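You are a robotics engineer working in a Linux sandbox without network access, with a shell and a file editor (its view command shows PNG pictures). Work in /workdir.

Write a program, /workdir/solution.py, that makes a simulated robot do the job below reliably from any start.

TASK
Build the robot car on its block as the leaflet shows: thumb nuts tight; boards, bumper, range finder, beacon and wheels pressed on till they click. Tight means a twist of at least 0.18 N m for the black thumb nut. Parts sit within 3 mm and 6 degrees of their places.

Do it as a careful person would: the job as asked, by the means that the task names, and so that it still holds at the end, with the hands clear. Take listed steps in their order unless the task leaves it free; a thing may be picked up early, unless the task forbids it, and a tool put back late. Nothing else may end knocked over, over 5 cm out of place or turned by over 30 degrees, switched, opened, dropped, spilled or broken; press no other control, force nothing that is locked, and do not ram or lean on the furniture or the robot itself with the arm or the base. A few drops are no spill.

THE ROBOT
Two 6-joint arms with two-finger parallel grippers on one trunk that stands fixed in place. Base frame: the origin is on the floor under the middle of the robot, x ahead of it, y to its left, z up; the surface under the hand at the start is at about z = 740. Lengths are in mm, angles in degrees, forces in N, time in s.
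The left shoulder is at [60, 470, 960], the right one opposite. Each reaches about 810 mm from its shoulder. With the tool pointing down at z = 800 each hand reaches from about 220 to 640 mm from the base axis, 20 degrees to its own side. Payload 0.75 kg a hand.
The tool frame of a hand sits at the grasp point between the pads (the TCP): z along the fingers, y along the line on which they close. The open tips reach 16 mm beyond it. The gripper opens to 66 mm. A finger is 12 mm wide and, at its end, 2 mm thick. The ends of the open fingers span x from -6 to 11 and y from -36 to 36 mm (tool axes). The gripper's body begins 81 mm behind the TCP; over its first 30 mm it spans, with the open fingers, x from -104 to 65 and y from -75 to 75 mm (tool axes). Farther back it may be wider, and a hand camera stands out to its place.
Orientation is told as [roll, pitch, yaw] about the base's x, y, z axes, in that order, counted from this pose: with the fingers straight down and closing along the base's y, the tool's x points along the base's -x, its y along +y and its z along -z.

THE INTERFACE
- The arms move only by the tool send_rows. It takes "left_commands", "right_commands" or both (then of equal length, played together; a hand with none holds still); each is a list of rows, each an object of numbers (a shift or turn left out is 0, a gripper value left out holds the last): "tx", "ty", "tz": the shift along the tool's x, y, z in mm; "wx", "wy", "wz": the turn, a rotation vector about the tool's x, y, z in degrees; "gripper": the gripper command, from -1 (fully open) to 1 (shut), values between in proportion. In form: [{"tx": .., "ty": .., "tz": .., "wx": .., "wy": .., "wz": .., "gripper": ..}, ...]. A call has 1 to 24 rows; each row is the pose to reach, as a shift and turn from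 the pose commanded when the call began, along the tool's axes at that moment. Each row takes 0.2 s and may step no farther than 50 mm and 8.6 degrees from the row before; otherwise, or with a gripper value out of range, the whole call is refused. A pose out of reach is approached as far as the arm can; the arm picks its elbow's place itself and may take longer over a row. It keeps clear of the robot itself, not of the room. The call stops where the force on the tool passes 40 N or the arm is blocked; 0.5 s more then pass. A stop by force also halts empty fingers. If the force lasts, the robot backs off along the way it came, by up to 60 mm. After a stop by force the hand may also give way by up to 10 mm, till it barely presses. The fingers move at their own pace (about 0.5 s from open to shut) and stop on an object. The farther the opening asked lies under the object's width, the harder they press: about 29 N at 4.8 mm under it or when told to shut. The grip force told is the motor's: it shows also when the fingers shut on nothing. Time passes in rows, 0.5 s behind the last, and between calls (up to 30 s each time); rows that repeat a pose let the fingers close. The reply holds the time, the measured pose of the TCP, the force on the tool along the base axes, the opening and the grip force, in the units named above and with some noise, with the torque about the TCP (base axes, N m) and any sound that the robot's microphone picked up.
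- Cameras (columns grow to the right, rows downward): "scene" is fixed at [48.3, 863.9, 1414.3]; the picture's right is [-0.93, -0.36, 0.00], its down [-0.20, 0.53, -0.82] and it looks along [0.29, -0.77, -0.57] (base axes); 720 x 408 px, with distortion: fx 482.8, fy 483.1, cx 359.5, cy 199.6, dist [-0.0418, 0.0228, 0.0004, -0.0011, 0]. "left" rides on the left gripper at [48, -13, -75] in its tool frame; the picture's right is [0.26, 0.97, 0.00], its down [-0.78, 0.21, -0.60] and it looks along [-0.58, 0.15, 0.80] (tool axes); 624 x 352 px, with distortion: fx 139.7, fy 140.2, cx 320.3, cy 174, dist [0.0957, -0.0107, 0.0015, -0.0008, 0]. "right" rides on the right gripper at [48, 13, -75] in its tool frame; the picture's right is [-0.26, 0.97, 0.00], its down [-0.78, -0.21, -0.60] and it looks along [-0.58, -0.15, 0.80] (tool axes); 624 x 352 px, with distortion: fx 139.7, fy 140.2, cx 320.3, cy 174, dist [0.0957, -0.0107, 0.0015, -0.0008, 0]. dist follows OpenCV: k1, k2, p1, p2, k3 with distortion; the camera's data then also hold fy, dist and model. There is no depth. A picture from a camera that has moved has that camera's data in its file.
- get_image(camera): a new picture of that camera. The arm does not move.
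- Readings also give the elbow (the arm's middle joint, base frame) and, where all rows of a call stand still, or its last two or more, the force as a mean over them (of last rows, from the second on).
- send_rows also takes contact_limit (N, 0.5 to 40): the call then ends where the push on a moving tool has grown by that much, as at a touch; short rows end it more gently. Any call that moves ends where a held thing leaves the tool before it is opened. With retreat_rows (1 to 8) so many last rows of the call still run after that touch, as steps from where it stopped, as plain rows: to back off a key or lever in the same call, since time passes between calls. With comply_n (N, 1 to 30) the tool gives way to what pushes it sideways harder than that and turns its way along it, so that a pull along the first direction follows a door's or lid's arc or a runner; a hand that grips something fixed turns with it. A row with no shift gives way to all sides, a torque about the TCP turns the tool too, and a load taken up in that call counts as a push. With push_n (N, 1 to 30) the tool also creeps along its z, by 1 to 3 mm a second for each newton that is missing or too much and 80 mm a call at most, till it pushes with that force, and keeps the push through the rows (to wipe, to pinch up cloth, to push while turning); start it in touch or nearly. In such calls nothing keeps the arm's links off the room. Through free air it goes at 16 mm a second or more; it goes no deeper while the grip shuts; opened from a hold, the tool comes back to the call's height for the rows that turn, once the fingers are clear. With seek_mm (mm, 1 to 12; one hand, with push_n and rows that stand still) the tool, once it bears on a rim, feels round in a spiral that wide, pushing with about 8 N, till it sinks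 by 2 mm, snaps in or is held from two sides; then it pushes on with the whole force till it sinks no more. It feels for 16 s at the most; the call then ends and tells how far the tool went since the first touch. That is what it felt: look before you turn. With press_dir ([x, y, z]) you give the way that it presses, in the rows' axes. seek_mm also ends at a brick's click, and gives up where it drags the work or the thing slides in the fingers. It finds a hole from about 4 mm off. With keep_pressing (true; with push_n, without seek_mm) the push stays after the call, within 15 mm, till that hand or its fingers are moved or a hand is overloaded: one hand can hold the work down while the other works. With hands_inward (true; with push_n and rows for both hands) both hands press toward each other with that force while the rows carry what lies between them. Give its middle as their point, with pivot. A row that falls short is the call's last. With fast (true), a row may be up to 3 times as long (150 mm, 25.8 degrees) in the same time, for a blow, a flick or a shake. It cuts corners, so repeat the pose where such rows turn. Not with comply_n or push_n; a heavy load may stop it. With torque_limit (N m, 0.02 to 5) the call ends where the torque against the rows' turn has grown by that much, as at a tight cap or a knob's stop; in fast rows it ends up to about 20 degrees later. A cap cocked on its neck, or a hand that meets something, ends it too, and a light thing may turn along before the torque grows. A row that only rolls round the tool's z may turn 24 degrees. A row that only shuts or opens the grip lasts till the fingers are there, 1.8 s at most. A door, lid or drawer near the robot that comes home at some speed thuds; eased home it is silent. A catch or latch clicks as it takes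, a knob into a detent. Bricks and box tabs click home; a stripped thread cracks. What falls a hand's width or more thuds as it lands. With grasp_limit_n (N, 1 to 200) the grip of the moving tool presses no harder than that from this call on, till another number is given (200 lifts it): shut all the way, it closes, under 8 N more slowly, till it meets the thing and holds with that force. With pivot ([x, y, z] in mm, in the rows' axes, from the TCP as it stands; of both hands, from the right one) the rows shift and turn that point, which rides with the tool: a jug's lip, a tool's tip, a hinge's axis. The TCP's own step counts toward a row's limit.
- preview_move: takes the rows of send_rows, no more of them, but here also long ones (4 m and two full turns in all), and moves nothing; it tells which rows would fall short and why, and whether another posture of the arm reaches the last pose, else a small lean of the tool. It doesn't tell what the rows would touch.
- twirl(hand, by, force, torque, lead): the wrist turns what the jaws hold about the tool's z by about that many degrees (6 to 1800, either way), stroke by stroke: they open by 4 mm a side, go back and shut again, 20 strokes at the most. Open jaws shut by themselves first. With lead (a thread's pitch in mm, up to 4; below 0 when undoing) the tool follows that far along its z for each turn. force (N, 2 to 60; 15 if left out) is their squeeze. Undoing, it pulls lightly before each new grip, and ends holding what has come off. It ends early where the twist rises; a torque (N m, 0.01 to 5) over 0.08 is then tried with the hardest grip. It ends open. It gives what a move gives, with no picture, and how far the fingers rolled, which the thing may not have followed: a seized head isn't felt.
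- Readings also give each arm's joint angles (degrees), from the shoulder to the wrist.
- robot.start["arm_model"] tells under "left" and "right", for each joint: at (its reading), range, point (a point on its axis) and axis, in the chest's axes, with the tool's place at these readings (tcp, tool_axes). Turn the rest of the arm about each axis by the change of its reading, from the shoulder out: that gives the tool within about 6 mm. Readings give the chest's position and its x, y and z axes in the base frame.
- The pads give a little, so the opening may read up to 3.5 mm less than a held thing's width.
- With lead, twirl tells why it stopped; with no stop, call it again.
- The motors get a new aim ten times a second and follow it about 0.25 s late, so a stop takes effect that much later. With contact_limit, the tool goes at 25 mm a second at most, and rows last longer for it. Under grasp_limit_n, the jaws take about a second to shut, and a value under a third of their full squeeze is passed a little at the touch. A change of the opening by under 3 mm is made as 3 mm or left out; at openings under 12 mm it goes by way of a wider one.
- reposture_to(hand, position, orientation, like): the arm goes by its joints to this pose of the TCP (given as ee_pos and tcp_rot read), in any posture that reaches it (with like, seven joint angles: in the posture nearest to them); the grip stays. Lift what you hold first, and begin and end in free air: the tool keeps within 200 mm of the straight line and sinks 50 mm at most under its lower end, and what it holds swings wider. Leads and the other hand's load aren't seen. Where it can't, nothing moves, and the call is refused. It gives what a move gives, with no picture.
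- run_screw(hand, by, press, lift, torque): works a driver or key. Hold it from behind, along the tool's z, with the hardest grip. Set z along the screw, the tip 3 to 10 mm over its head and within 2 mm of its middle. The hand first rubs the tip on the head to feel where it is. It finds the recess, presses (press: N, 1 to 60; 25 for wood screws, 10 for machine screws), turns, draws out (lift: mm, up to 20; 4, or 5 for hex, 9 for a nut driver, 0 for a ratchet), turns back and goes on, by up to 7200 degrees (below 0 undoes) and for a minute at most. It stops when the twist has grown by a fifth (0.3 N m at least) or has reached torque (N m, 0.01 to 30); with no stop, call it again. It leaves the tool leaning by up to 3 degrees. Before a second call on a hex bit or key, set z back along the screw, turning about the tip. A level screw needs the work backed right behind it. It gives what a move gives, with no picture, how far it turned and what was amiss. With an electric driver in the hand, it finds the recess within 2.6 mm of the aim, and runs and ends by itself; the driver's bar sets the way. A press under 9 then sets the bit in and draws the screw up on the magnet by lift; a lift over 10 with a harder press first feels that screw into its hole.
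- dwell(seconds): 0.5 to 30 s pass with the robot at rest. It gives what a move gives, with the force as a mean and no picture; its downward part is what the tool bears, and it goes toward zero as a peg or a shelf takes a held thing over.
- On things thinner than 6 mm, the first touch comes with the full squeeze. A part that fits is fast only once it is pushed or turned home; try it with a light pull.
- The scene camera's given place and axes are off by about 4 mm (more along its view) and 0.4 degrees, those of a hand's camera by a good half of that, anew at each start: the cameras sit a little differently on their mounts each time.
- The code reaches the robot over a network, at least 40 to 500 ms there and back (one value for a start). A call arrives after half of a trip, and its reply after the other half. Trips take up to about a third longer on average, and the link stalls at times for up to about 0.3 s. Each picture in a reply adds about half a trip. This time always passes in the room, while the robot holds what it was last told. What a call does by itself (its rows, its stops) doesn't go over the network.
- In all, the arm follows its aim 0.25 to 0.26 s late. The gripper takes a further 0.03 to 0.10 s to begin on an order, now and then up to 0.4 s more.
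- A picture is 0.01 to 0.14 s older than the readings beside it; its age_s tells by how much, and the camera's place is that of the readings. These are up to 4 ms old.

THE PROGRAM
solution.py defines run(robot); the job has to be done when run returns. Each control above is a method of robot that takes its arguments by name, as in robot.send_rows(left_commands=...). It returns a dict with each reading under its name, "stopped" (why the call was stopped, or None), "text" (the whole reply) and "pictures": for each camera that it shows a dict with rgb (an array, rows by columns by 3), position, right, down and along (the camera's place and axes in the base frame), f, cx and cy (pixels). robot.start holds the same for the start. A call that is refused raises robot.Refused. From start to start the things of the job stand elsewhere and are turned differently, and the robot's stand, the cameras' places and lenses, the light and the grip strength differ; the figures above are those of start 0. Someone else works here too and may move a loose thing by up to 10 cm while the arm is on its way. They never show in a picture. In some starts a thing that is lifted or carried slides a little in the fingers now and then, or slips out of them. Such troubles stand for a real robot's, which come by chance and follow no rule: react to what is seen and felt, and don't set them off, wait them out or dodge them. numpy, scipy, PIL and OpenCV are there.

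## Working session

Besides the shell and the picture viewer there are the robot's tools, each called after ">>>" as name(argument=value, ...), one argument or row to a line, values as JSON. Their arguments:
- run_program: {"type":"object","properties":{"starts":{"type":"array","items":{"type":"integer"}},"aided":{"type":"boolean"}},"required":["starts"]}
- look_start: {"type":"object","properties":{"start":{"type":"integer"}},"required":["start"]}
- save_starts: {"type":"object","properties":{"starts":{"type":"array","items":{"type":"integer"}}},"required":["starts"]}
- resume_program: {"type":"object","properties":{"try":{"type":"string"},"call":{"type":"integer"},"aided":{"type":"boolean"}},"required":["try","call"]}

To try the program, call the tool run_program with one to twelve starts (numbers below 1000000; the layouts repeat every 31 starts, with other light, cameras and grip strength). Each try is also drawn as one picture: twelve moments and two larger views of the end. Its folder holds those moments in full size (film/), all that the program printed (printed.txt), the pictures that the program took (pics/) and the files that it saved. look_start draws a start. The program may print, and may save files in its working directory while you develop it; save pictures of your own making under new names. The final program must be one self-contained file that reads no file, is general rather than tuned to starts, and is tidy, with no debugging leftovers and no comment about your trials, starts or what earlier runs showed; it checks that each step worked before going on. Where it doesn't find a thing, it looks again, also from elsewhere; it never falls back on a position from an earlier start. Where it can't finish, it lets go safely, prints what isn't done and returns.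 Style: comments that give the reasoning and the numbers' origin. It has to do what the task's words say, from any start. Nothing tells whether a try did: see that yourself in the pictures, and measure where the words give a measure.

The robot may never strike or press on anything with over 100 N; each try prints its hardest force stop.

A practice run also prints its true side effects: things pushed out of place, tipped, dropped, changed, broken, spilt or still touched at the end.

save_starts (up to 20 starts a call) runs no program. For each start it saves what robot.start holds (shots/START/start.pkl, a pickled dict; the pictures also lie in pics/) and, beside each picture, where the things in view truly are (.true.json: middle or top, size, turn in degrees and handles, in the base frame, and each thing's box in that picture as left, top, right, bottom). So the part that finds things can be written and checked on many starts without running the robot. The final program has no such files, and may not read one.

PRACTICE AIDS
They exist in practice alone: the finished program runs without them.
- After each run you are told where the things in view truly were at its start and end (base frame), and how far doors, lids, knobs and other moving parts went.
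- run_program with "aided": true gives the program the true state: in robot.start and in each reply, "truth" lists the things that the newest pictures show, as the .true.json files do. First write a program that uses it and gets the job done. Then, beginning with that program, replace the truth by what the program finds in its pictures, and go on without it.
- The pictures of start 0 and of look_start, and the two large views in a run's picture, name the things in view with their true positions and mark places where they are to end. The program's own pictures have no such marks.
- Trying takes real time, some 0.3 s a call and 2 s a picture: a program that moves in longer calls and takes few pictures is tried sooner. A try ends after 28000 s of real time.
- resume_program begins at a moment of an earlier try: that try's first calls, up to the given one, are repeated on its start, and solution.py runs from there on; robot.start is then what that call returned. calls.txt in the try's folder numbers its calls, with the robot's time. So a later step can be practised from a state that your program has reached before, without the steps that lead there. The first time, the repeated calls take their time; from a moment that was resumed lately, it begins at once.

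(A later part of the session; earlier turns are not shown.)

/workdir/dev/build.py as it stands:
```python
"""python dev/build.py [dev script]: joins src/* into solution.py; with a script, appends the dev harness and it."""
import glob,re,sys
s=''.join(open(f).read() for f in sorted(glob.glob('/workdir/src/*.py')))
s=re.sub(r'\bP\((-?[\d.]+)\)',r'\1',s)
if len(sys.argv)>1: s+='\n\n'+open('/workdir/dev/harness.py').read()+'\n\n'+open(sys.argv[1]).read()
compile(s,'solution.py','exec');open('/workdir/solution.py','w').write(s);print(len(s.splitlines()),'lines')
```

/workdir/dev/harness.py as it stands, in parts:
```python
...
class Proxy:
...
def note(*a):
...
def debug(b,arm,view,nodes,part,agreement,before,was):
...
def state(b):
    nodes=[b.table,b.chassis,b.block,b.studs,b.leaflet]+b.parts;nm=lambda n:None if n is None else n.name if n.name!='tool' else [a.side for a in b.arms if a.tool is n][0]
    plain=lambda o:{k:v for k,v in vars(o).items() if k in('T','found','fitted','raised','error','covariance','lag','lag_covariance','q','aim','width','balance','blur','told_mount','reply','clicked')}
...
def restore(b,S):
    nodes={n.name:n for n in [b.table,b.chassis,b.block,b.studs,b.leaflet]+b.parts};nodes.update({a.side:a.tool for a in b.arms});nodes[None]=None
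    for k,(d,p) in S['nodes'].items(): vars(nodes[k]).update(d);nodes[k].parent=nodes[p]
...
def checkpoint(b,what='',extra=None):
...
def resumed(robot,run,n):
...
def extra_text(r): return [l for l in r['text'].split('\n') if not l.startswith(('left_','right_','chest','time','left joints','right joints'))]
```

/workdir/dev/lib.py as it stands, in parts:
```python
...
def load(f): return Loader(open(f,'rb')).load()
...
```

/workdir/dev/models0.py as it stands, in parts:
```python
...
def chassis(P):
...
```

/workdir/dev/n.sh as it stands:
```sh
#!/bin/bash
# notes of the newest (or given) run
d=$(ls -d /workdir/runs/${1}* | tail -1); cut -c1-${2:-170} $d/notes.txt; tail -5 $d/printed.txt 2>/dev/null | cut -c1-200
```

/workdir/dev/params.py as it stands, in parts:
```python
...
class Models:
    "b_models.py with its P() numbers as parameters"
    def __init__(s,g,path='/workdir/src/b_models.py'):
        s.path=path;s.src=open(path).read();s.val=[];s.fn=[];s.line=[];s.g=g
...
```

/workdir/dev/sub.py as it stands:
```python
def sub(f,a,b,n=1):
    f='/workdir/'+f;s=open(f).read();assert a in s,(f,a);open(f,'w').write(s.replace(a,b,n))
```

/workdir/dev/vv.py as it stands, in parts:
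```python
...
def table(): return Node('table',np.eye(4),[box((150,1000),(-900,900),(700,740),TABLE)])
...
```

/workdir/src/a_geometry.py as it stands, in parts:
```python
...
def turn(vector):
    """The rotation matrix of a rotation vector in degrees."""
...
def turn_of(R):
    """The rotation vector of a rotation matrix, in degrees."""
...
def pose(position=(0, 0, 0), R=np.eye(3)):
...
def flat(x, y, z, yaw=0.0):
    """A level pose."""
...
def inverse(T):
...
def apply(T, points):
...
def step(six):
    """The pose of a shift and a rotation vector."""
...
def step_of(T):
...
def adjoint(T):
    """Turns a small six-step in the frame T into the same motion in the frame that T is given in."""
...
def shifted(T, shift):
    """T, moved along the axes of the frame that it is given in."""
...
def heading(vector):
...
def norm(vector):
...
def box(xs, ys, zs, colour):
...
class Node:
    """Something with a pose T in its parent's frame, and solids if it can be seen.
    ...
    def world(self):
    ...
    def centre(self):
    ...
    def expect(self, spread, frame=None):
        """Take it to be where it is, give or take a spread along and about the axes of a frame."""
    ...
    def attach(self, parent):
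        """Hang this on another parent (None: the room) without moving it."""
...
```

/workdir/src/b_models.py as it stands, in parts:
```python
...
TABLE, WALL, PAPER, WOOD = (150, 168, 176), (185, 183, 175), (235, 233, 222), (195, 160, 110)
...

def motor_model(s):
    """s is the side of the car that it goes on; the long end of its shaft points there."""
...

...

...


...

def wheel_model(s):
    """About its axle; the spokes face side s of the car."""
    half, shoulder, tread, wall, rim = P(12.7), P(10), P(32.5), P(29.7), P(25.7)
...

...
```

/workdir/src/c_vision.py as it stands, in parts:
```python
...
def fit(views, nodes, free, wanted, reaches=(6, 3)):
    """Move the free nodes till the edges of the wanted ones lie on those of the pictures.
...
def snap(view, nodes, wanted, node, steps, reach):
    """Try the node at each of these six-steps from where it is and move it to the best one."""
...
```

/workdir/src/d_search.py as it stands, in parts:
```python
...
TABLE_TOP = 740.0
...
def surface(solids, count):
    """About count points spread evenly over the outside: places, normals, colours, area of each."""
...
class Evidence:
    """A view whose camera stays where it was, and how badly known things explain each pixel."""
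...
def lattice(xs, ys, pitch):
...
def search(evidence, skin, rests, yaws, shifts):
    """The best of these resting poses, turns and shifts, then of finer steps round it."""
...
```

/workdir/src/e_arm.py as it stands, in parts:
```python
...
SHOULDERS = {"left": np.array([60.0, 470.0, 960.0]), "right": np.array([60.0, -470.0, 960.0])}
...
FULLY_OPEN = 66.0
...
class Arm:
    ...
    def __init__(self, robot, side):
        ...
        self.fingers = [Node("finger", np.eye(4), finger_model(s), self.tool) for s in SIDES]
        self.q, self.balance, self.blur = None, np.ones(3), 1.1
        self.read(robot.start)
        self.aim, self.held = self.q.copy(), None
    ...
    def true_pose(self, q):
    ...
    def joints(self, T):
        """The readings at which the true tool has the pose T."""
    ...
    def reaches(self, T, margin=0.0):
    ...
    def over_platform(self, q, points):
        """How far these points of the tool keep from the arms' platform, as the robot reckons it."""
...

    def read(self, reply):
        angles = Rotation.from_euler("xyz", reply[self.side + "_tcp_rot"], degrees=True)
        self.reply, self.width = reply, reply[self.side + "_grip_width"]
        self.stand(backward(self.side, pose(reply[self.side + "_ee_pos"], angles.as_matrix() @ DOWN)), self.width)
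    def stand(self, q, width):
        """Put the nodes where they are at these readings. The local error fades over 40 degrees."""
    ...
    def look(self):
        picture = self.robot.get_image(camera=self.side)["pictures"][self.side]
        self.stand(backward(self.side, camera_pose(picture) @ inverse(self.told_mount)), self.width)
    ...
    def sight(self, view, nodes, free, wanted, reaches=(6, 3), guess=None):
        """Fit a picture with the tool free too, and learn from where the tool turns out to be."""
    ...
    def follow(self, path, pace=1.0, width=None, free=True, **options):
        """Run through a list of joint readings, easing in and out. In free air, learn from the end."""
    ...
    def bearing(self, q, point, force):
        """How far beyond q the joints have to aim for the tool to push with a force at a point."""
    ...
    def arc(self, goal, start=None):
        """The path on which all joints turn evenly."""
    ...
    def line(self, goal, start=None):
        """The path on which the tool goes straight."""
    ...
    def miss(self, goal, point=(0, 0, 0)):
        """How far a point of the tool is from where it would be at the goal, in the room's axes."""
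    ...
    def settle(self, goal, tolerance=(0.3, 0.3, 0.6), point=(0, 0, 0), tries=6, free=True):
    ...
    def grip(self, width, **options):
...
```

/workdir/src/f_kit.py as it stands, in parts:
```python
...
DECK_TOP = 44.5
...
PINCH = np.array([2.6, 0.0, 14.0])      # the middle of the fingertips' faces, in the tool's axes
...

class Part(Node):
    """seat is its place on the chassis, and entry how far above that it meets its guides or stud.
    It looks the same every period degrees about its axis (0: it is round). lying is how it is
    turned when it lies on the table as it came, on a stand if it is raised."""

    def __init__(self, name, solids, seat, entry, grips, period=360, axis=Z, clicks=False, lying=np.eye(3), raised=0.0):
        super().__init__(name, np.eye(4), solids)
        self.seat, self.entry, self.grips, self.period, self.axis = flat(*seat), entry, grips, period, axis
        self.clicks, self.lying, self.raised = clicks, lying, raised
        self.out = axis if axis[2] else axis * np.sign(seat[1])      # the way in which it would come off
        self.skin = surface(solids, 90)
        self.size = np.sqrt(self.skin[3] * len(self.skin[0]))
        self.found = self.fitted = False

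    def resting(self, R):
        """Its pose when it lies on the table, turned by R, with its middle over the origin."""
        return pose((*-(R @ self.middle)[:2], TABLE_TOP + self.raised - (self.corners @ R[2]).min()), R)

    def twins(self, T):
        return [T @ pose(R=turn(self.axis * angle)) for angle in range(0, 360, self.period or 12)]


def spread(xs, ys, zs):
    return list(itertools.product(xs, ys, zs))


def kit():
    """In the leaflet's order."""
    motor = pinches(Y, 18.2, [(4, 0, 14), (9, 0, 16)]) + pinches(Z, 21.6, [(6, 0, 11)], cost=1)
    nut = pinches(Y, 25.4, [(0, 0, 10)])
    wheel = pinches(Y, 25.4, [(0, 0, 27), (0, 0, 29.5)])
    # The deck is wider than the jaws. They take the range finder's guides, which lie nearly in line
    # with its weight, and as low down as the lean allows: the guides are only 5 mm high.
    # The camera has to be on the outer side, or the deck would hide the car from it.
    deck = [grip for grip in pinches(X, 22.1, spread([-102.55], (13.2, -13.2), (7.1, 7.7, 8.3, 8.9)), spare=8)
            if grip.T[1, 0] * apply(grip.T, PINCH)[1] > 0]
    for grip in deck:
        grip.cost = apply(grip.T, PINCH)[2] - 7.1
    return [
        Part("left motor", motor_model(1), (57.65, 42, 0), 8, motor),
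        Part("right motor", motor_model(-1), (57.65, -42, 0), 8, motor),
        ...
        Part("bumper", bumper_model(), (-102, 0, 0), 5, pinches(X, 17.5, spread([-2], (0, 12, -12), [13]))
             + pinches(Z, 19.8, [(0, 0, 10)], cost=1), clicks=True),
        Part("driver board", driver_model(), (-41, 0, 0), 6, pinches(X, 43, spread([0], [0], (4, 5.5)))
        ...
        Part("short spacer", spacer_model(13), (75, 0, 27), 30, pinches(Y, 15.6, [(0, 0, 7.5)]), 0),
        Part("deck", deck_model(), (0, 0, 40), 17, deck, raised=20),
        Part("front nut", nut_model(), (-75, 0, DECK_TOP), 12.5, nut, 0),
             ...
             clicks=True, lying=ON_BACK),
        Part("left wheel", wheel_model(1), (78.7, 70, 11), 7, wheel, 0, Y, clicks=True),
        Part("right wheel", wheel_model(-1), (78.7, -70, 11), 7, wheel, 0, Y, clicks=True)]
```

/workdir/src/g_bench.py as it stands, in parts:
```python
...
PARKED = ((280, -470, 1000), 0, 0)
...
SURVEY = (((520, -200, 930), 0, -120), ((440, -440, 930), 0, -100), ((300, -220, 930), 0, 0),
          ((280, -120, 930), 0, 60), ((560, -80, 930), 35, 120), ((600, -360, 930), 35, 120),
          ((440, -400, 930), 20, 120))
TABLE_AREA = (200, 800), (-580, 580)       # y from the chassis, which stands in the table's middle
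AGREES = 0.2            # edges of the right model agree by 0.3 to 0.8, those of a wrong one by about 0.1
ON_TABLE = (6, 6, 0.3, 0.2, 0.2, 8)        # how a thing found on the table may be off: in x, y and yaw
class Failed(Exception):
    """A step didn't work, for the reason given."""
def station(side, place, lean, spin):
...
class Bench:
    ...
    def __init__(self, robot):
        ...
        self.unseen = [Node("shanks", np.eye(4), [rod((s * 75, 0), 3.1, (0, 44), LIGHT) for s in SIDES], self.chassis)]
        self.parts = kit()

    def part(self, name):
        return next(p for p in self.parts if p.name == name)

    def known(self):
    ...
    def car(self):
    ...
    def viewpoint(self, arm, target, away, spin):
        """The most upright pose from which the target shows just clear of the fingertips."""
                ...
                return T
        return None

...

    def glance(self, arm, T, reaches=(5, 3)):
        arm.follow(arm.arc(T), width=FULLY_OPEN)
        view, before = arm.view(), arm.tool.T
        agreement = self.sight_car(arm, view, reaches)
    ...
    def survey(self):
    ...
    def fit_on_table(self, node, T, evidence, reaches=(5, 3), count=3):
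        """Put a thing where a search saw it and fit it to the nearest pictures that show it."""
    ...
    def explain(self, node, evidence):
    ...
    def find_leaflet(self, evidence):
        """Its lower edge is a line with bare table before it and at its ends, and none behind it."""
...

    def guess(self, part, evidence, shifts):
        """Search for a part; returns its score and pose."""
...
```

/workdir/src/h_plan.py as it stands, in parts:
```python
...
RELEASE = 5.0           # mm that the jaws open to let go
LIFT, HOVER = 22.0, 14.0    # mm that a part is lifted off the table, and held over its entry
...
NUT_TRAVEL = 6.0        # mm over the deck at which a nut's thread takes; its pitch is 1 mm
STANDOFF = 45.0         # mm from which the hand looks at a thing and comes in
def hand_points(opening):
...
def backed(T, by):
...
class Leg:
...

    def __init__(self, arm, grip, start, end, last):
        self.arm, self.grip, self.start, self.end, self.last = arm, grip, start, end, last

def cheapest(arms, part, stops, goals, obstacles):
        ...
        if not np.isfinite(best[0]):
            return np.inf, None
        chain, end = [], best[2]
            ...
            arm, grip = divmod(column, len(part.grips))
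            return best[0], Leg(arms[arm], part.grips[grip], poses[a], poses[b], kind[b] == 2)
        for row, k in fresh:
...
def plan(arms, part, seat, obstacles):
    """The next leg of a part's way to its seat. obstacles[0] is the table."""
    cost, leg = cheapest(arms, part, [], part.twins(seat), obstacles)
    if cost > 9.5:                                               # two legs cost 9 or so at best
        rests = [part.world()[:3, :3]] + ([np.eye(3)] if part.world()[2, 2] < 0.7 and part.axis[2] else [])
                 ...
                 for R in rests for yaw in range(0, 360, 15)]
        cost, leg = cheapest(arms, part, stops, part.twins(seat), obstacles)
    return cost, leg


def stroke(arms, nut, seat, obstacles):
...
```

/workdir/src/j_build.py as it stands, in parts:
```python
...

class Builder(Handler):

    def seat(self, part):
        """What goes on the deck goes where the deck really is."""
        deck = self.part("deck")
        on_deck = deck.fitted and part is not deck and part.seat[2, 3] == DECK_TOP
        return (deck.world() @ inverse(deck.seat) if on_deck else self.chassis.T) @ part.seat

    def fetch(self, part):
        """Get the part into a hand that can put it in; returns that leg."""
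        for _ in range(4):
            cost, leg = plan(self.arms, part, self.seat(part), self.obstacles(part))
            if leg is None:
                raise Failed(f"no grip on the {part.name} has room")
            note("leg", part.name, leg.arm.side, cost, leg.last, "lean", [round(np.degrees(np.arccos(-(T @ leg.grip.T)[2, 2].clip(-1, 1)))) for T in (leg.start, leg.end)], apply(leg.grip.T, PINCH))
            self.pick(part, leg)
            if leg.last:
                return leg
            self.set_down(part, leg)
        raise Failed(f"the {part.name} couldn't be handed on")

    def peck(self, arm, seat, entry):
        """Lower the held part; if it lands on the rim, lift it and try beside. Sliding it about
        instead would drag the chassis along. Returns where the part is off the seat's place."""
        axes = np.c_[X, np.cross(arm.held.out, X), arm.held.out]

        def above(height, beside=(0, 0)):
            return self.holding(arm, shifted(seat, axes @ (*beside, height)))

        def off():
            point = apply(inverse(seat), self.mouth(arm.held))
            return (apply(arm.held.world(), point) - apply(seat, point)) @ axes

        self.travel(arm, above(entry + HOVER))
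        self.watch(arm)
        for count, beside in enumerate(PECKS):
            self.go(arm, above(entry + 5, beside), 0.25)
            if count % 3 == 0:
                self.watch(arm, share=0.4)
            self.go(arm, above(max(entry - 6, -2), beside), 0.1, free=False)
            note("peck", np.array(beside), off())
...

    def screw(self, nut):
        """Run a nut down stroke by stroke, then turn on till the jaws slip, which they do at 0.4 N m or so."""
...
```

```bash
cd /workdir; python - <<'E'
import json,glob,collections
Y=collections.defaultdict(list)
for k in range(16):
    seen={}
    for g in glob.glob(f'/workdir/shots/{k}/**/*true.json',recursive=True):
        t=json.load(open(g));t=t['things'] if isinstance(t,dict) else t
        for x in t: seen[(x['name'],tuple(x['centre']))]=x
    for (n,c),x in seen.items(): Y[n].append(int(x['yaw']))
for n,y in Y.items():
    if 'nut' not in n and 'spacer' not in n: print(n,sorted(y))
E
grep -n -i "heard" runs/039_start0/log.txt runs/042_start0/log.txt | cut -c1-120 | head; python - <<'E'
exec(open('/workdir/dev/lib.py').read())
S=pickle.load(open('runs/042_start0/st682.pkl','rb'));print([k for k in S['arms'][1][0]['reply'] if not k.startswith(('left','right'))])
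E
grep -h -i "stopped" runs/0[34]*/log.txt | cut -c1-200 | sed 's/[0-9]\+/N/g' | sort | uniq -c | sort -rn | head
```

```text
drive motor [-177, -176, -172, -169, -165, -165, -161, -161, -157, -155, -154, -15, -10, -9, -3, -2, -1, 2, 3, 5, 5, 6, 9, 14, 15, 20, 32, 142, 173, 174, 177, 178]
motor clamp [-163, -135, -129, -117, -70, -70, -68, -55, -54, -19, 11, 33, 40, 126, 150, 165]
cell pack [-124, -87, -75, -64, -44, -17, 15, 33, 46, 56, 69, 76, 85, 107, 122, 126]
car deck [-120, -101, -100, -94, -93, -92, -91, -90, -90, -87, -85, -78, -75, -69, -66, -57]
purple battery [-177, -150, -142, -121, -107, -92, -68, -66, -33, -15, 4, 5, 16, 19, 93, 164]
kit wheel [56, 64, 67, 75, 76, 77, 79, 81, 85, 86, 86, 86, 86, 88, 89, 89, 90, 91, 92, 93, 93, 95, 95, 101, 102, 105, 107, 109, 114, 121, 123, 128]
driver board [-162, -127, -84, -79, -67, -62, -36, -14, -8, 19, 53, 82, 93, 112, 133, 140]
bumper [-152, -147, -128, -127, -92, -83, -34, -9, 0, 6, 18, 24, 28, 32, 40, 68]
kit breadboard [-178, -125, -89, -87, -84, -45, -5, 14, 53, 78, 83, 99, 109, 135, 151, 166]
controller board [-152, -117, -116, -109, -98, -92, -92, -91, -83, -44, -30, 23, 60, 77, 86, 135]
range finder [-125]
runs/039_start0/log.txt:3865:heard: snap
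runs/039_start0/log.txt:4218:heard: snap
runs/039_start0/log.txt:4902:heard: snap
runs/042_start0/log.txt:330:heard: snap
['stopped', 'text', 'time', 'chest position', 'chest axes']
      2 stopped in row N (left hand): the torque grew by the amount asked; the commanded pose is now the measured one
      1 stopped in row N (left hand): the held thing left the tool; the commanded pose is now the measured one
```

```bash
cd /workdir && cp -r src tmp/src_ctx4 && python - <<'E'
exec(open('/workdir/dev/sub.py').read())
# --- models
sub('src/b_models.py','''def motor_model(s):''','''def stand_model():
    """The wooden H that the deck comes on, in the deck's frame."""
    return [box(xs, (-half, half), (-20, 0), WOOD) for xs, half in (((-74, -58), 25.5), ((-58, 45), 10), ((45, 61), 25.5))]


def motor_model(s):''')
sub('src/b_models.py','''def wheel_model(s):
    """About its axle; the spokes face side s of the car."""''','''def wheel_model():
    """About its axle."""''')
# --- arm: count clicks
sub('src/e_arm.py','''        self.q, self.balance, self.blur = None, np.ones(3), 1.1
''','''        self.q, self.balance, self.blur, self.clicks = None, np.ones(3), 1.1, 0
''')
sub('src/e_arm.py','''    def read(self, reply):
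        angles''','''    def listen(self, reply):
        self.clicks += any(line.startswith("heard") and "snap" in line for line in reply["text"].splitlines())
        return reply

    def read(self, reply):
        angles''')
sub('src/e_arm.py','''self.reply, self.width = reply, reply''','''self.reply, self.width = self.listen(reply), reply''')
sub('src/e_arm.py','''self.robot.get_image(camera=self.side)["pictures"]''','''self.listen(self.robot.get_image(camera=self.side))["pictures"]''')
# --- kit
s=open('/workdir/src/f_kit.py').read()
a=s.index('class Part(Node):');b=s.index('def spread(')
s=s[:a]+'''class Part(Node):
    """seat is its place on the chassis, and entry how far out of that it meets its guides or stud.
    It looks the same every period degrees about its axis (0: it is round). push is the most that it
    gets to make it click. lying is how it is turned when it lies on the table as it came."""

    def __init__(self, name, solids, seat, entry, grips, period=360, axis=Z, push=0, lying=np.eye(3)):
        super().__init__(name, np.eye(4), solids)
        self.seat, self.entry, self.grips, self.period, self.axis = flat(*seat), entry, grips, period, axis
        self.push, self.lying = push, lying
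        self.out = axis if axis[2] else axis * np.sign(seat[1])      # the way in which it would come off
        self.skin = surface(solids, 90)
        self.size = np.sqrt(self.skin[3] * len(self.skin[0]))
        self.found = self.fitted = False
        self.raised = 0.0

    def resting(self, R):
        """Its pose when it lies on the table, turned by R, with its middle over the origin."""
        return pose((*-(R @ self.middle)[:2], TABLE_TOP + self.raised - (self.corners @ R[2]).min()), R)

    def twins(self, T):
        return [T @ pose(R=turn(self.axis * angle)) for angle in range(0, 360, self.period or 12)]

    def off(self, T):
        """By how many mm and degrees it is off a pose."""
        here = self.world()
        if not self.period:
            angle = np.degrees(np.arccos(min((here[:3, :3] @ self.axis) @ (T[:3, :3] @ self.axis), 1)))
        else:
            angle = min(norm(turn_of(inverse(twin) @ here)) for twin in self.twins(T))
        return norm(self.centre() - apply(T, self.middle)), angle

    def rests(self):
        """The turns in which it can lie: as it came, and on each face of its hull from which it takes
        a tilt of 12 degrees to topple it. Those that look alike count once."""
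        hull, weight, rests = ConvexHull(self.corners), self.skin[0].mean(0), [self.lying]
        for *down, offset in np.unique(hull.equations.round(2), axis=0):
            R = Rotation.align_vectors(-Z, down)[0].as_matrix()
            points = (self.corners - weight) @ R.T
            sole = ConvexHull(points[points[:, 2] < points[:, 2].min() + 0.6, :2], qhull_options="QJ")
            steady = -sole.equations[:, 2].max() > -points[:, 2].min() * np.tan(np.radians(12))
            if steady and all(T[2, :3] @ R[2] < 0.97 for rest in rests for T in self.twins(pose(R=rest))):
                rests.append(R)
        return rests


'''+s[b:]
s=s.replace(', raised=20)',')').replace('wheel_model(1)','wheel_model()').replace('wheel_model(-1)','wheel_model()')
for name,f in (('bumper',33),('driver board',25),('controller board',21),('breadboard',25),('beacon',17),('range finder',21),('left wheel',17),('right wheel',17)):
    i=s.index('Part("%s"'%name);j=s.index('clicks=True',i);s=s[:j]+'push=%d'%f+s[j+11:]
open('/workdir/src/f_kit.py','w').write(s)
E
python - <<'E'
exec(open('/workdir/dev/lib.py').read())
for p in kit(): print(p.name,[tuple(R[2].round(1)+0) for R in p.rests()].__repr__().replace('np.float64',''))
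E
```

```text
left motor [((0.0), (0.0), (1.0)), ((0.1), (1.0), (0.0)), ((0.1), (0.9), (-0.3)), ((0.0), (0.0), (-1.0)), ((-1.0), (0.0), (0.0))]
right motor [((0.0), (0.0), (1.0)), ((0.1), (-1.0), (0.0)), ((0.1), (-0.9), (-0.3)), ((0.0), (0.0), (-1.0)), ((-1.0), (0.0), (0.0))]
cell pack [((0.0), (0.0), (1.0)), ((1.0), (0.0), (0.0)), ((0.0), (1.0), (0.0)), ((0.0), (0.0), (-1.0))]
motor clamp [((0.0), (0.0), (1.0)), ((0.8), (0.0), (-0.6)), ((0.0), (0.0), (-1.0))]
bumper [((0.0), (0.0), (1.0)), ((1.0), (0.0), (0.0)), ((0.0), (0.0), (-1.0)), ((-1.0), (0.0), (0.0))]
driver board [((0.0), (0.0), (1.0)), ((1.0), (0.0), (0.0)), ((-0.5), (0.0), (-0.9)), ((-1.0), (0.0), (0.0))]
long spacer [((0.0), (0.0), (1.0)), ((0.0), (0.0), (-1.0))]
short spacer [((0.0), (0.0), (1.0)), ((0.0), (0.0), (-1.0))]
deck [((0.0), (0.0), (1.0))]
front nut [((0.0), (0.0), (1.0)), ((0.0), (0.0), (-1.0))]
rear nut [((0.0), (0.0), (1.0)), ((0.0), (0.0), (-1.0))]
controller board [((0.0), (0.0), (1.0)), ((0.0), (0.0), (-1.0))]
breadboard [((0.0), (0.0), (1.0)), ((0.0), (0.0), (-1.0)), ((-1.0), (0.0), (0.0))]
battery [((0.0), (0.0), (1.0)), ((1.0), (0.0), (0.0)), ((0.0), (1.0), (0.0))]
beacon [((1.0), (0.0), (0.0)), ((0.0), (0.0), (1.0))]
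range finder [((1.0), (0.0), (0.0)), ((0.1), (0.0), (-1.0)), ((0.0), (0.0), (1.0)), ((-1.0), (0.0), (0.0))]
left wheel [((0.0), (0.0), (1.0)), ((0.0), (1.0), (0.0)), ((0.0), (-1.0), (0.0))]
right wheel [((0.0), (0.0), (1.0)), ((0.0), (1.0), (0.0)), ((0.0), (-1.0), (0.0))]
```

```bash
cd /workdir && python - <<'E'
exec(open('/workdir/dev/sub.py').read())
sub('src/f_kit.py','a tilt of 12 degrees','a tilt of 10 degrees');sub('src/f_kit.py','np.radians(12))','np.radians(10))')
sub('src/g_bench.py','''        self.parts = kit()
''','''        self.parts = kit()
        self.deck, self.stand = self.part("deck"), Node("stand", np.eye(4), stand_model())
        self.deck.raised = -self.stand.low[2]
''')
s=open('/workdir/src/g_bench.py').read()
a=s.index('    def guess(self');
s=s[:a]+'''    def guess(self, part, evidence, shifts, R):
        """Search for a part that lies turned by R; returns its score and pose."""
        period = part.period if abs((R @ part.axis)[2]) > 0.9 else 360
        return search(evidence, part.skin, [part.resting(R)], range(0, period or 1, 15), shifts)

    def judge(self, part, T, evidence):
        """Fit a guess, and the same turned end for end. Returns the better one's agreement and pose.

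        A wheel's two sides look alike from above, so it is taken to face as it did.
        """
        faced, middle, fits = part.T[:3, :3] @ Y, pose(apply(T, part.middle)), []
        for start in (T, middle @ flat(0, 0, 0, 180) @ inverse(middle) @ T):
            if part.axis[2] or start[:3, 1] @ faced > -0.01:
                fits.append((self.fit_on_table(part, start, evidence), part.T))
        return max(fits, key=lambda f: f[0])

    def find_all(self, evidence):
        """What explains the most comes first, so that no small part is seen in a corner of a big one."""
        self.find_leaflet(evidence)
        shifts = {part: lattice(*TABLE_AREA, 5) + Y * self.chassis.T[1, 3] for part in self.parts}
        guesses, tries = {}, dict.fromkeys(self.parts, 4)
        while wanted := [p for p in self.parts if not p.found and tries[p]]:
            for part in wanted:
                if part not in guesses:
                    guesses[part] = self.guess(part, evidence, shifts[part], part.lying)
            part = max(wanted, key=lambda p: (guesses[p][0] - 0.15) * p.size)
            score, T = guesses.pop(part)
            if T is None:
                tries[part] = 0
                continue
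            tries[part] -= 1
            part.T = np.eye(4)
            agreement, part.T = self.judge(part, T, evidence)
            note("find", part.name, score, agreement, part.centre().round(), round(heading(part.T[:3, 0])))
            if agreement > AGREES:
                part.found = True
                self.explain(part, evidence)
                guesses = {p: g for p, g in guesses.items() if g[1] is None
                           or norm(apply(g[1], p.middle) - part.centre()) > (p.size + part.size) / 2}
            else:
                shifts[part] = shifts[part][np.linalg.norm((shifts[part] - apply(T, part.middle))[:, :2], axis=1) > 20]
        left, right = self.part("left motor"), self.part("right motor")
        if left.found and right.found and left.centre()[1] < right.centre()[1]:      # each lies on its own side
            left.T, right.T = right.T, left.T
        left, right = self.part("left wheel"), self.part("right wheel")
        if left.found and right.found and left.centre()[1] < right.centre()[1]:
            left.T, right.T = right.T, left.T
        if self.deck.found:
            self.stand.T = self.deck.T.copy()
            self.fixed.append(self.stand)
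'''
open('/workdir/src/g_bench.py','w').write(s)
E
cat > src/i_move.py <<'E'


# ----------------------------------------------------------------------------------------------
# Handling: taking a part up, carrying it and letting it go.
# ----------------------------------------------------------------------------------------------

ROOM = 20.0             # mm kept from everything on a long move; the joints trail by up to half of it
IN_GRIP = (0.7, 0.4, 0.5, 0.5, 2, 0.7)     # how a part may sit off in the jaws: it can pivot about y
SLIDES = np.array(list(itertools.product(np.arange(-9, 9.1, 1.5), [0], np.arange(-6, 12.1, 1.5), [0], range(-15, 16, 3), [0])))
MOVED = 125.0           # mm round its place in which a part is looked for first: it may be moved by 100


class Handler(Bench):

    def obstacles(self, but=None):
        return [node for node in self.known() + self.unseen if node is not but]

    def use(self, arm):
        """Make room for this arm."""
        for other in self.arms:
            if other is not arm and norm(other.tool.T[:3, 3] - station(other.side, *PARKED)[:3, 3]) > 60:
                self.travel(other, station(other.side, *PARKED))

    def travel(self, arm, goal, width=None):
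        """Go to a pose by the lowest arc that keeps clear; the shoulder lifts it in the middle."""
        points = hand_points(max(arm.width, width or 0))[0][::2]
        if arm.held:
            points = np.vstack([points, apply(arm.held.T, np.vstack([arm.held.corners, arm.held.skin[0]]))])
        obstacles, t = self.obstacles(arm.held), np.linspace(0, 1, 25)
        best = (-np.inf, None)
        for lift in (0, 2, 4, 7, 10, 14, 20, 28):
            wait = min(lift / 30, 0.2)
            path = arm.q + np.outer(np.clip((t - wait) / (1 - 2 * wait), 0, 1), arm.joints(goal) - arm.q)
            path[:, 1] -= lift * np.minimum(1, np.minimum(t, 1 - t) / 0.3)
            swept = np.array([apply(arm.true_pose(q), points) for q in path])
            room = np.array([min(clearance(obstacles, p, 0.0, ROOM), arm.over_platform(q, points) + 8)
                             for p, q in zip(swept, path)])
            near_ends = [room[k] - 2 + 0.15 * np.linalg.norm(swept[:, 0] - swept[k, 0], axis=1) for k in (0, -1)]
            best = max(best, ((room - np.minimum(ROOM, np.minimum(*near_ends))).min(), path), key=lambda b: b[0])
            if best[0] >= 0:
                break
        note("travel", arm.side, lift, best[0]) if best[0] < 0 else None
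        self.check(arm, arm.follow(best[1], width=width))

    def check(self, arm, stopped):
        if arm.held and arm.width < 5:
            raise Failed(f"the {arm.held.name} fell out of the jaws")
        if stopped:
            raise Failed(f"the {arm.side} arm was stopped ({stopped})")

    def go(self, arm, goal, pace=0.4, free=True):
        self.check(arm, arm.follow(arm.line(goal), pace, free=free))

    # Looking.

    def scene(self, arm, part):
        return [node for node in self.known() if node is not part] + [part] + arm.fingers

    def inspect(self, arm, part, reaches=(6, 3), view=None):
        """Fit the tool and this part to a picture. Returns how well the part agrees."""
        view = view or arm.view()
        wanted = [node for node in self.car() + [self.studs] if node is not part] + [part]
        before, was = arm.tool.T, part.T  # dev
        agreement = arm.sight(view, self.scene(arm, part), [part], wanted, reaches)
        debug(self, arm, view, self.scene(arm, part), part, agreement, before, was)
        return agreement[part][0]

    def around(self, place, radius):
        cells = lattice((-radius, radius), (-radius, radius), 4)
        return cells[np.linalg.norm(cells, axis=1) <= radius] + (*place[:2], 0)

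    def still_there(self, arm, part, view):
        """Whether no other place near by suits the part clearly better than the one remembered."""
        evidence = [Evidence(view, [node for node in self.known() if node is not part], arm.fingers)]
        remembered, middle = part.T, part.centre()
        stayed = self.fit_on_table(part, remembered, evidence, (12, 6, 3))
        there = part.T
        score, T = self.guess(part, evidence, self.around(middle, MOVED), remembered[:3, :3])
        moved, part.T = (0, there) if T is None else self.judge(part, T, evidence)
        shift, angle = part.off(there)
        note("there?", part.name, stayed, "else", score, moved, shift, angle)
        part.T = there
        return stayed > AGREES / 2 and (moved < max(AGREES, 1.25 * stayed) or (shift < 4 and angle < 10))

    def look_for(self, part):
        """Look from above round the place where a part was last, then over the whole table. It may
        have fallen over, but is rather taken to lie as it came."""
        last, part.found, evidence = part.centre() * (1, 1, 0) + Z * TABLE_TOP, False, []
        part.attach(None)
        faced = part.T
        near = [(arm, self.viewpoint(arm, last, 190, spin)) for arm in sorted(
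            self.arms, key=lambda a: norm(SHOULDERS[a.side] - last)) for spin in (-110, 0, 110)]
        everywhere = [(arm, station(arm.side, *s)) for arm in self.arms for s in SURVEY]
        for stops, shifts in (([n for n in near if n[1] is not None][:3], self.around(last, 1.5 * MOVED)),
                              (everywhere, lattice(*TABLE_AREA, 5) + Y * self.chassis.T[1, 3])):
            for arm, T in stops:
                self.use(arm)
                self.travel(arm, T, FULLY_OPEN)
                evidence.append(self.glance(arm))
            best = (AGREES, None)
            for k, R in enumerate(part.rests()):
                places = shifts
                for _ in range(3):
                    score, T = self.guess(part, evidence, places, R)
                    if T is None:
                        break
                    part.T = faced
                    agreement, fitted = self.judge(part, T, evidence)
                    note("seek", part.name, k, score, agreement, apply(fitted, part.middle).round())
                    best = max(best, (agreement * (0.85 if k else 1), fitted), key=lambda b: b[0])
                    places = places[np.linalg.norm((places - apply(T, part.middle))[:, :2], axis=1) > 20]
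            if best[1] is not None:
                part.T, part.found = best[1], True
                return
        part.T = faced
        raise Failed(f"the {part.name} can't be found")

    def watch(self, arm, share=1.0):
        """See how the held part sits in the jaws, and whether it has slid in them."""
        part, view, pinch = arm.held, arm.view(), arm.tool.T @ pose(PINCH)
        nodes, was = self.scene(arm, part), part.T
        part.expect(IN_GRIP, pinch)
        still = fit([view], nodes, [part], [part], (5, 3))[part][0]
        part.T = was
        snap(view, nodes, [part], part, SLIDES @ adjoint(inverse(part.world()) @ pinch).T, 28)
        part.expect(np.multiply(IN_GRIP, (3, 1, 3, 1, 3, 1)), pinch)
        slid = fit([view], nodes, [part], [part], (8, 5, 3))[part][0]
        if slid < 1.15 * still + 0.03:
            part.T = was
        else:
            note("SLID", part.name, still, slid, step_of(inverse(pose(PINCH)) @ part.T @ inverse(was) @ pose(PINCH)))
            share = 1.0
        part.expect(np.multiply(IN_GRIP, share), pinch)
        if self.inspect(arm, part, (5, 3), view) < AGREES / 2:
            raise Failed(f"the {part.name} doesn't show where it should be in the jaws")

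    # Gripping and letting go.

    def pick(self, part, leg):
        arm, grip, hold, part.T = leg.arm, leg.grip, leg.grip.T, leg.start
        self.use(arm)
        self.travel(arm, backed(part.T @ hold, STANDOFF), grip.opening)
        view = arm.view()
        if not self.still_there(arm, part, view):
            raise Failed(f"the {part.name} isn't where it was")
        part.expect(ON_TABLE, pose(part.centre()))
        agreement = self.inspect(arm, part, view=view)
        self.go(arm, backed(part.T @ hold, 16))
        part.expect((1.5, 1.5, 0.3, 0.2, 0.2, 2), pose(part.centre()))
        if self.inspect(arm, part) < 0.35 * agreement:
            raise Failed(f"the {part.name} isn't where it was")
        arm.settle(backed(part.T @ hold, 16), (1, 1, 3), PINCH, 3)
        arm.settle(part.T @ hold, (1.2, 1.2, 1.0), PINCH, 4)
        note("gripping", part.name, arm.miss(part.T @ hold, PINCH))
        if part is self.deck:                 # the tips go down on it, to get all the height of the guides
            self.go(arm, shifted(part.T @ hold, -Z * 3), 0.2, free=False)
        arm.grip(0)
        note("width", arm.width, grip.width)
        if abs(arm.width + 1.7 - grip.width) > 4:
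            raise Failed(f"the jaws didn't get the {part.name}")
        # The jaws have centred it and turned it square to themselves.
        six = step_of(inverse(arm.tool.T) @ part.T @ hold) * (1, 0, 1, 0, 1, 0)
        part.T, part.parent, arm.held = step(six) @ inverse(hold), arm.tool, part
        self.go(arm, shifted(arm.tool.T, Z * LIFT))
        self.watch(arm)

    def holding(self, arm, T):
        """The tool's pose at which the held part has the pose T."""
        return T @ inverse(arm.held.T)

    def has_room(self, arm, T):
        """Whether the hand can put the part there as it really holds it."""
        tool = self.holding(arm, T)
        room = clearance(self.obstacles(arm.held), apply(tool, hand_points(arm.width)[0]))
        note("room", room) if room < 0.5 else None
        return arm.reaches(tool, -0.5) and room > -1.5

    def let_go(self, arm, opening, parent=None):
        part, arm.held = arm.held, None
        part.attach(parent)
        arm.grip(opening)
        self.go(arm, backed(arm.tool.T, STANDOFF))

    def set_down(self, arm, T):
        part = arm.held
        self.travel(arm, self.holding(arm, shifted(T, Z * LIFT)))
        self.watch(arm)
        self.go(arm, self.holding(arm, shifted(T, -Z * 1.5)), 0.25, free=False)
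        self.let_go(arm, arm.width + 14)
        part.T = T
        part.expect(ON_TABLE, pose(part.centre()))
        self.inspect(arm, part, (8, 5, 3))
E
python - <<'E'
exec(open('/workdir/dev/sub.py').read())
sub('src/g_bench.py','''    def glance(self, arm, T, reaches=(5, 3)):
        arm.follow(arm.arc(T), width=FULLY_OPEN)
''','''    def glance(self, arm, T=None, reaches=(5, 3)):
        if T is not None:
            arm.follow(arm.arc(T), width=FULLY_OPEN)
''')
s=open('/workdir/src/j_build.py').read()
a=s.index('class Builder');b=s.index('    def screw(')
s=s[:a]+'''class Builder(Handler):

    def seat(self, part):
        """What goes on the deck goes where the deck really is."""
        on_deck = self.deck.fitted and part is not self.deck and part.seat[2, 3] == DECK_TOP
        return (self.deck.world() @ inverse(self.deck.seat) if on_deck else self.chassis.T) @ part.seat

    def install(self, part):
        """After any trouble the hand is freed and the part looked for anew."""
        for attempt in range(6):
            leg = None
            try:
                if attempt or not part.found:
                    self.look_for(part)
                for _ in range(4):
                    leg = plan(self.arms, part, self.seat(part), self.obstacles(part))
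                    note("leg", part.name, leg.arm.side, leg.cost, leg.last, "lean", [round(np.degrees(np.arccos(-(T @ leg.grip.T)[2, 2].clip(-1, 1)))) for T in (leg.start, leg.end)], apply(leg.grip.T, PINCH))
                    self.pick(part, leg)
                    if leg.last:
                        return self.insert(part, leg)
                    self.set_down(leg.arm, leg.end)
                    part.raised = 0.0
            except Failed as trouble:
                print(f"Trying again: {trouble}.")
                note("TROUBLE", trouble)
                if leg:
                    self.withdraw(leg)
        raise Failed(f"the {part.name} couldn't be fitted")

    def withdraw(self, leg):
        """Free the hand: a part that it still holds goes back to where it was taken from."""
        arm, part = leg.arm, leg.arm.held
        if part and arm.width > 5:
            try:
                self.go(arm, shifted(arm.tool.T, part.out * (part.entry + HOVER)), 0.25, free=False)
                return self.set_down(arm, leg.start)
            except Failed:
                pass
        if arm.held:
            arm.held = part.attach(None)
        arm.grip(max(arm.width + RELEASE, leg.grip.opening))
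        arm.follow(arm.line(backed(arm.tool.T, STANDOFF)), 0.4)

    def pecks(self, arm, seat, mouth=(0, 0, 0)):
        """Lower the held part again and again, each time a little beside, and yield where its mouth
        has got to. Sliding it about on the rim instead would drag the chassis along."""
        part = arm.held
        axes, entry = np.c_[X, np.cross(part.out, X), part.out], part.entry

        def above(height, beside=(0, 0)):
            return self.holding(arm, shifted(seat, axes @ (*beside, height)))

        def off():
            return (apply(part.world(), mouth) - apply(seat, mouth)) @ axes

        self.travel(arm, above(entry + HOVER))
        self.watch(arm)
        for count, beside in enumerate(PECKS):
            if not self.has_room(arm, shifted(seat, part.out * 3)):
                raise Failed(f"the {part.name} has slid too far in the jaws")
            self.go(arm, above(entry + 5, beside), 0.25)
            if count % 3 == 0:
                self.watch(arm, 0.4)
            self.go(arm, above(max(entry - 9, -2), beside), 0.1, free=False)
            note("peck", np.array(beside), off())
            yield off()
            self.go(arm, above(entry + 10, off()[:2]), free=False)
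        raise Failed(f"the {part.name} doesn't go in")

    def insert(self, part, leg):
        arm, seat = leg.arm, leg.end
        if part is self.deck:
            self.hinge(arm, seat)
        elif part.push:
            self.click_in(arm, seat)
        else:
            self.lower_in(arm, seat)
        self.let_go(arm, leg.grip.width + RELEASE, self.chassis)
        self.verify(arm, part)

    def lower_in(self, arm, seat):
        """Heights are known to 2.5 mm or so; a part is in once it is 4 mm under the rim."""
        part = arm.held
        floor = NUT_TRAVEL * ("nut" in part.name)
        for off in self.pecks(arm, seat):
            if off[2] < max(part.entry - 4, floor + 3.5):
                self.go(arm, self.holding(arm, shifted(seat, (*off[:2], floor - 3))), 0.2, free=False)
                height = part.world()[2, 3] - seat[2, 3]
                note("lowered", height)
                if height < floor + 4:
                    return

    def click_in(self, arm, seat):
        """The guides are too low to tell their rim from the catch for sure, but the click tells.
        The part is pressed where it lands lower than it has so far, and now and then in any case."""
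        part, clicks, rim = arm.held, arm.clicks, arm.held.entry + 0.3
        for count, off in enumerate(self.pecks(arm, seat)):
            if arm.clicks == clicks and (off[2] < rim - 1.3 or count % 4 == 3):
                self.press(arm, part.centre(), -part.out, part.push)
                rim = min(rim, off[2] + 0.6)
            if arm.clicks > clicks:
                return

    def press(self, arm, point, way, most):
        """Push ever harder till something clicks, then ease off."""
        start, last, clicks = arm.q.copy(), arm.q.copy(), arm.clicks
        for force in range(9, most + 1, 4):
            goal = start + arm.bearing(start, point, way * force)
            self.check(arm, arm.follow([last, goal], 0.3, free=False))
            last = goal
            note("press", force, extra_text(arm.reply), arm.reply[arm.side + "_contact_force"])
            if arm.clicks > clicks:
                break
        arm.follow([last, arm.q], 0.5, free=False)

    def hinge(self, arm, seat):
        """Thread the deck on the front stud with its rear end up, then swing that down on the other."""
        deck, front = arm.held, seat @ flat(-75, 0, 0)

        def swung(rear_up, beside=0.0):
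            return front @ step((0, 0, 0, 0, -np.degrees(rear_up / 150), np.degrees(beside / 150))) @ flat(75, 0, 0)

        off = next(off for off in self.pecks(arm, swung(10), (-75, 0, 0)) if off[2] < deck.entry - 4)
        off[2] = deck.entry - 7
        for beside in (0, 0, 1.2, -1.2, 0, 2.4, -2.4, 3.6, -3.6):
            self.go(arm, self.holding(arm, shifted(swung(11, beside), off)), 0.2, free=False)
            self.go(arm, self.holding(arm, shifted(swung(1, beside), off)), 0.1, free=False)
            self.watch(arm)
            rear = apply(inverse(seat) @ deck.world(), (75, 0, 0))
            note("swing", beside, rear, apply(inverse(seat) @ deck.world(), (-75, 0, 0)))
            if rear[2] < deck.entry - 2.5:
                return self.go(arm, self.holding(arm, shifted(seat, (*off[:2], -2.5))), 0.2, free=False)
        raise Failed("the deck doesn't go on the rear stud")

    def verify(self, arm, part):
        """Measure a part that was let go in its place, then note it as lying flat in its guides."""
        view, seat = arm.view(), shifted(self.seat(part), Z * NUT_TRAVEL * ("nut" in part.name))
        part.expect((1.5, 1.5, 1.5, 2, 2, 2), pose(part.centre()))
        agreement = self.inspect(arm, part, view=view)
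        note("placed", part.name, agreement, np.array(part.off(seat)))
        part.T = inverse(self.chassis.T) @ min(part.twins(seat), key=lambda T: norm(turn_of(inverse(T) @ part.world())))
        part.expect((0.7, 0.7, 0.3, 0.2, 0.2, 1.5), pose(part.centre()))
        self.inspect(arm, part, (4, 3), view)
        part.fitted = True

'''+s[b:]+'''
    def build(self):
        self.find_all(self.survey())
        checkpoint(self, "found")  # dev
        self.assemble()

    def assemble(self):
        for part in self.parts:
            if not part.fitted:
                self.install(part)
                if "nut" in part.name:
                    self.screw(part)
                checkpoint(self, part.name)  # dev
        for arm in self.arms:
            self.travel(arm, station(arm.side, *PARKED))
'''
open('/workdir/src/j_build.py','w').write(s)
sub('src/h_plan.py','''    def __init__(self, arm, grip, start, end, last):
        self.arm, self.grip, self.start, self.end, self.last = arm, grip, start, end, last''','''    def __init__(self, arm, grip, start, end, last, cost):
        self.arm, self.grip, self.start, self.end, self.last, self.cost = arm, grip, start, end, last, cost''')
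sub('src/h_plan.py','return np.inf, None','return None')
sub('src/h_plan.py','return best[0], Leg(arms[arm], part.grips[grip], poses[a], poses[b], kind[b] == 2)','return Leg(arms[arm], part.grips[grip], poses[a], poses[b], kind[b] == 2, best[0])')
sub('src/h_plan.py','''    cost, leg = cheapest(arms, part, [], part.twins(seat), obstacles)
    if cost > 9.5:                                               # two''','''    leg = cheapest(arms, part, [], part.twins(seat), obstacles)
    if leg is None or leg.cost > 9.5:                            # two''')
sub('src/h_plan.py','''        cost, leg = cheapest(arms, part, stops, part.twins(seat), obstacles)
    return cost, leg''','''        leg = cheapest(arms, part, stops, part.twins(seat), obstacles)
    if leg is None:
        raise Failed(f"no grip on the {part.name} has room")
    return leg''')
sub('dev/harness.py','nodes=[b.table,b.chassis,b.block,b.studs,b.leaflet]+b.parts;','nodes=[b.table,b.chassis,b.block,b.studs,b.leaflet,b.stand]+b.parts;')
sub('dev/harness.py','[b.table,b.chassis,b.block,b.studs,b.leaflet]+b.parts}','[b.table,b.chassis,b.block,b.studs,b.leaflet,b.stand]+b.parts}')
E
cat > tmp/full.py <<'E'
def run(robot):
    b=Builder(Proxy(robot))
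    try: b.build();note('DONE')
    except Failed as e: note('FAILED',e);print('FAILED',e)
E
cat > tmp/x10.py <<'E'
def run(robot):
    b=resumed(robot,'039',616);b.assemble()
E
python dev/build.py tmp/x10.py
```

```text
2067 lines
```

>>> resume_program(
  try="039_start0",
  call=616,
)

```text
start 0: the program ran to its end; ended at 1899 s after 169 calls; force stops 0; side effects: none; picture: runs/043_start0/film.png
truly, at the start (base frame, mm): drive motor middle [639.0, 153.0, 751.0], turned 177.0 degrees; drive motor middle [642.0, -96.0, 751.0], turned 15.0 degrees; motor clamp middle [462.0, 391.0, 749.0], turned 33.0 degrees; cell pack middle [495.0, 210.0, 755.0], turned -124.0 degrees; short spacer middle [257.0, 252.0, 746.0], turned 70.0 degrees; long spacer middle [313.0, 29.0, 760.0], turned 120.0 degrees; car deck middle [513.0, -357.0, 771.0], turned -94.0 degrees; purple battery middle [457.0, 310.0, 763.0], turned -150.0 degrees; kit wheel middle [622.0, 246.0, 773.0], turned 86.0 degrees; kit wheel middle [579.0, -195.0, 773.0], turned 79.0 degrees; driver board middle [492.0, 471.0, 755.0], turned -84.0 degrees; bumper middle [604.0, 332.0, 750.0], turned 68.0 degrees; black thumb nut middle [251.0, -74.0, 747.0], turned -42.0 degrees; black thumb nut middle [498.0, -39.0, 747.0], turned 72.0 degrees; kit breadboard middle [478.0, -126.0, 745.0], turned -87.0 degrees; controller board middle [468.0, -232.0, 750.0], turned -30.0 degrees
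truly, at the end (base frame, mm): drive motor middle [569.0, 95.0, 795.0], turned 17.0 degrees; drive motor middle [569.0, 5.0, 795.0], turned 162.0 degrees; motor clamp middle [586.0, 49.0, 809.0], turned -90.0 degrees; cell pack middle [517.0, 50.0, 799.0], turned 90.0 degrees; car deck middle [511.0, 50.0, 834.0], turned -90.0 degrees; purple battery middle [613.0, 50.0, 850.0], turned -90.0 degrees; kit wheel middle [591.0, 119.0, 795.0], turned 180.0 degrees; kit wheel middle [589.0, -20.0, 795.0], turned -1.0 degrees; driver board middle [471.0, 50.0, 799.0], turned -90.0 degrees; bumper middle [408.0, 51.0, 794.0], turned -91.0 degrees; black thumb nut middle [587.0, 50.0, 834.0], turned -61.0 degrees; black thumb nut middle [437.0, 50.0, 835.0], turned 35.0 degrees; kit breadboard middle [475.0, 50.0, 832.0], turned -90.0 degrees; controller board middle [538.0, 49.0, 837.0], turned -91.0 degrees; range finder middle [407.0, 50.0, 842.0], turned -90.0 degrees; beacon middle [436.0, 20.0, 844.0], turned -84.0 degrees
```

```bash
cd /workdir && dev/n.sh | grep -v '^  #'
```

```text
leg battery left 6.80 True lean [48, 48] [ 0.  0. 32.]
there? battery 0.74 else 0.53 0.74 0.10 0.34
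gripping battery [ 0.03 -0.01 -0.83]
width 24.80 26
peck [0 0] [ 0.71 -1.32 15.22]
peck [0 0] [ 0.3  -1.76 15.13]
peck [1.02 0.59] [ 2.04 -1.67 15.4 ]
peck [-1.02 -0.59] [-1.07 -1.77 14.96]
peck [0.   1.18] [ 1.59  0.49 15.08]
peck [-0.   -1.18] [ 1.16 -1.83 15.  ]
peck [-1.02  0.59] [-0.1  -1.01 15.2 ]
peck [ 1.02 -0.59] [ 2.54 -1.68 15.21]
peck [0 0] [ 1.13 -1.47 14.94]
peck [1.94 0.71] [ 2.88 -0.7  15.4 ]
peck [-2.06  0.  ] [-2.2  -0.57 12.19]
lowered -0.61
placed battery 0.61 [0.82 2.02]
== checkpoint 670 battery
leg beacon right 5.77 True lean [36, 54] [ 0.  0. 20.]
there? beacon 0.51 else 0.69 0.50 0.09 0.13
gripping beacon [-0.16 -0.71 -0.27]
width 16.00 16.20
peck [0 0] [0.72 1.26 2.36]
press 9 ['heard: snap'] [-1.4, 3.5, 16.6]
placed beacon 0.52 [1.15 3.08]
== checkpoint 694 beacon
leg range finder right 9.39 False lean [42, 48] [ 2.   0.  18.2]
there? range finder 0.39 else 0.63 0.40 0.51 0.18
gripping range finder [ 0.05 -0.08  0.12]
width 43.80 44.80
leg range finder left 3.71 True lean [12, 12] [ 2.   0.  18.2]
there? range finder 0.71 else 0.47 0.70 0.09 0.10
gripping range finder [ 0.26 -0.25  0.5 ]
width 43.80 44.80
peck [0 0] [ 1.68 -2.11  5.69]
peck [0 0] [-0.55 -1.61  4.78]
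peck [1.02 0.59] [ 3.15 -0.87  5.49]
peck [-1.02 -0.59] [-1.28 -1.13  1.98]
press 9 [] [1.8, -1.5, 14.7]
press 13 ['heard: snap'] [8.1, -8.9, 20.5]
placed range finder 0.65 [2.23 1.  ]
== checkpoint 743 range finder
leg left wheel left 4.38 True lean [12, 24] [ 0.  0. 27.]
there? left wheel 0.88 else 0.65 0.88 0.06 0.03
gripping left wheel [-0.46 -0.36  0.54]
width 25.60 25.40
peck [0 0] [1.23 0.83 4.82]
press 9 ['heard: snap'] [6.6, 9.7, -4.8]
placed left wheel 0.66 [1.74 1.2 ]
== checkpoint 762 left wheel
leg right wheel right 8.08 True lean [12, 36] [ 0.  0. 27.]
there? right wheel 0.87 else 0.56 0.87 0.28 0.12
gripping right wheel [-0.88 -0.46  0.06]
width 25.60 25.40
peck [0 0] [ 1.35 -0.19  0.88]
press 9 ['heard: snap'] [-10.0, -27.9, -2.8]
placed right wheel 0.76 [1.19 1.8 ]
== checkpoint 783 right wheel
```

```bash
cd /workdir && python dev/build.py tmp/full.py
```

```text
2069 lines
```

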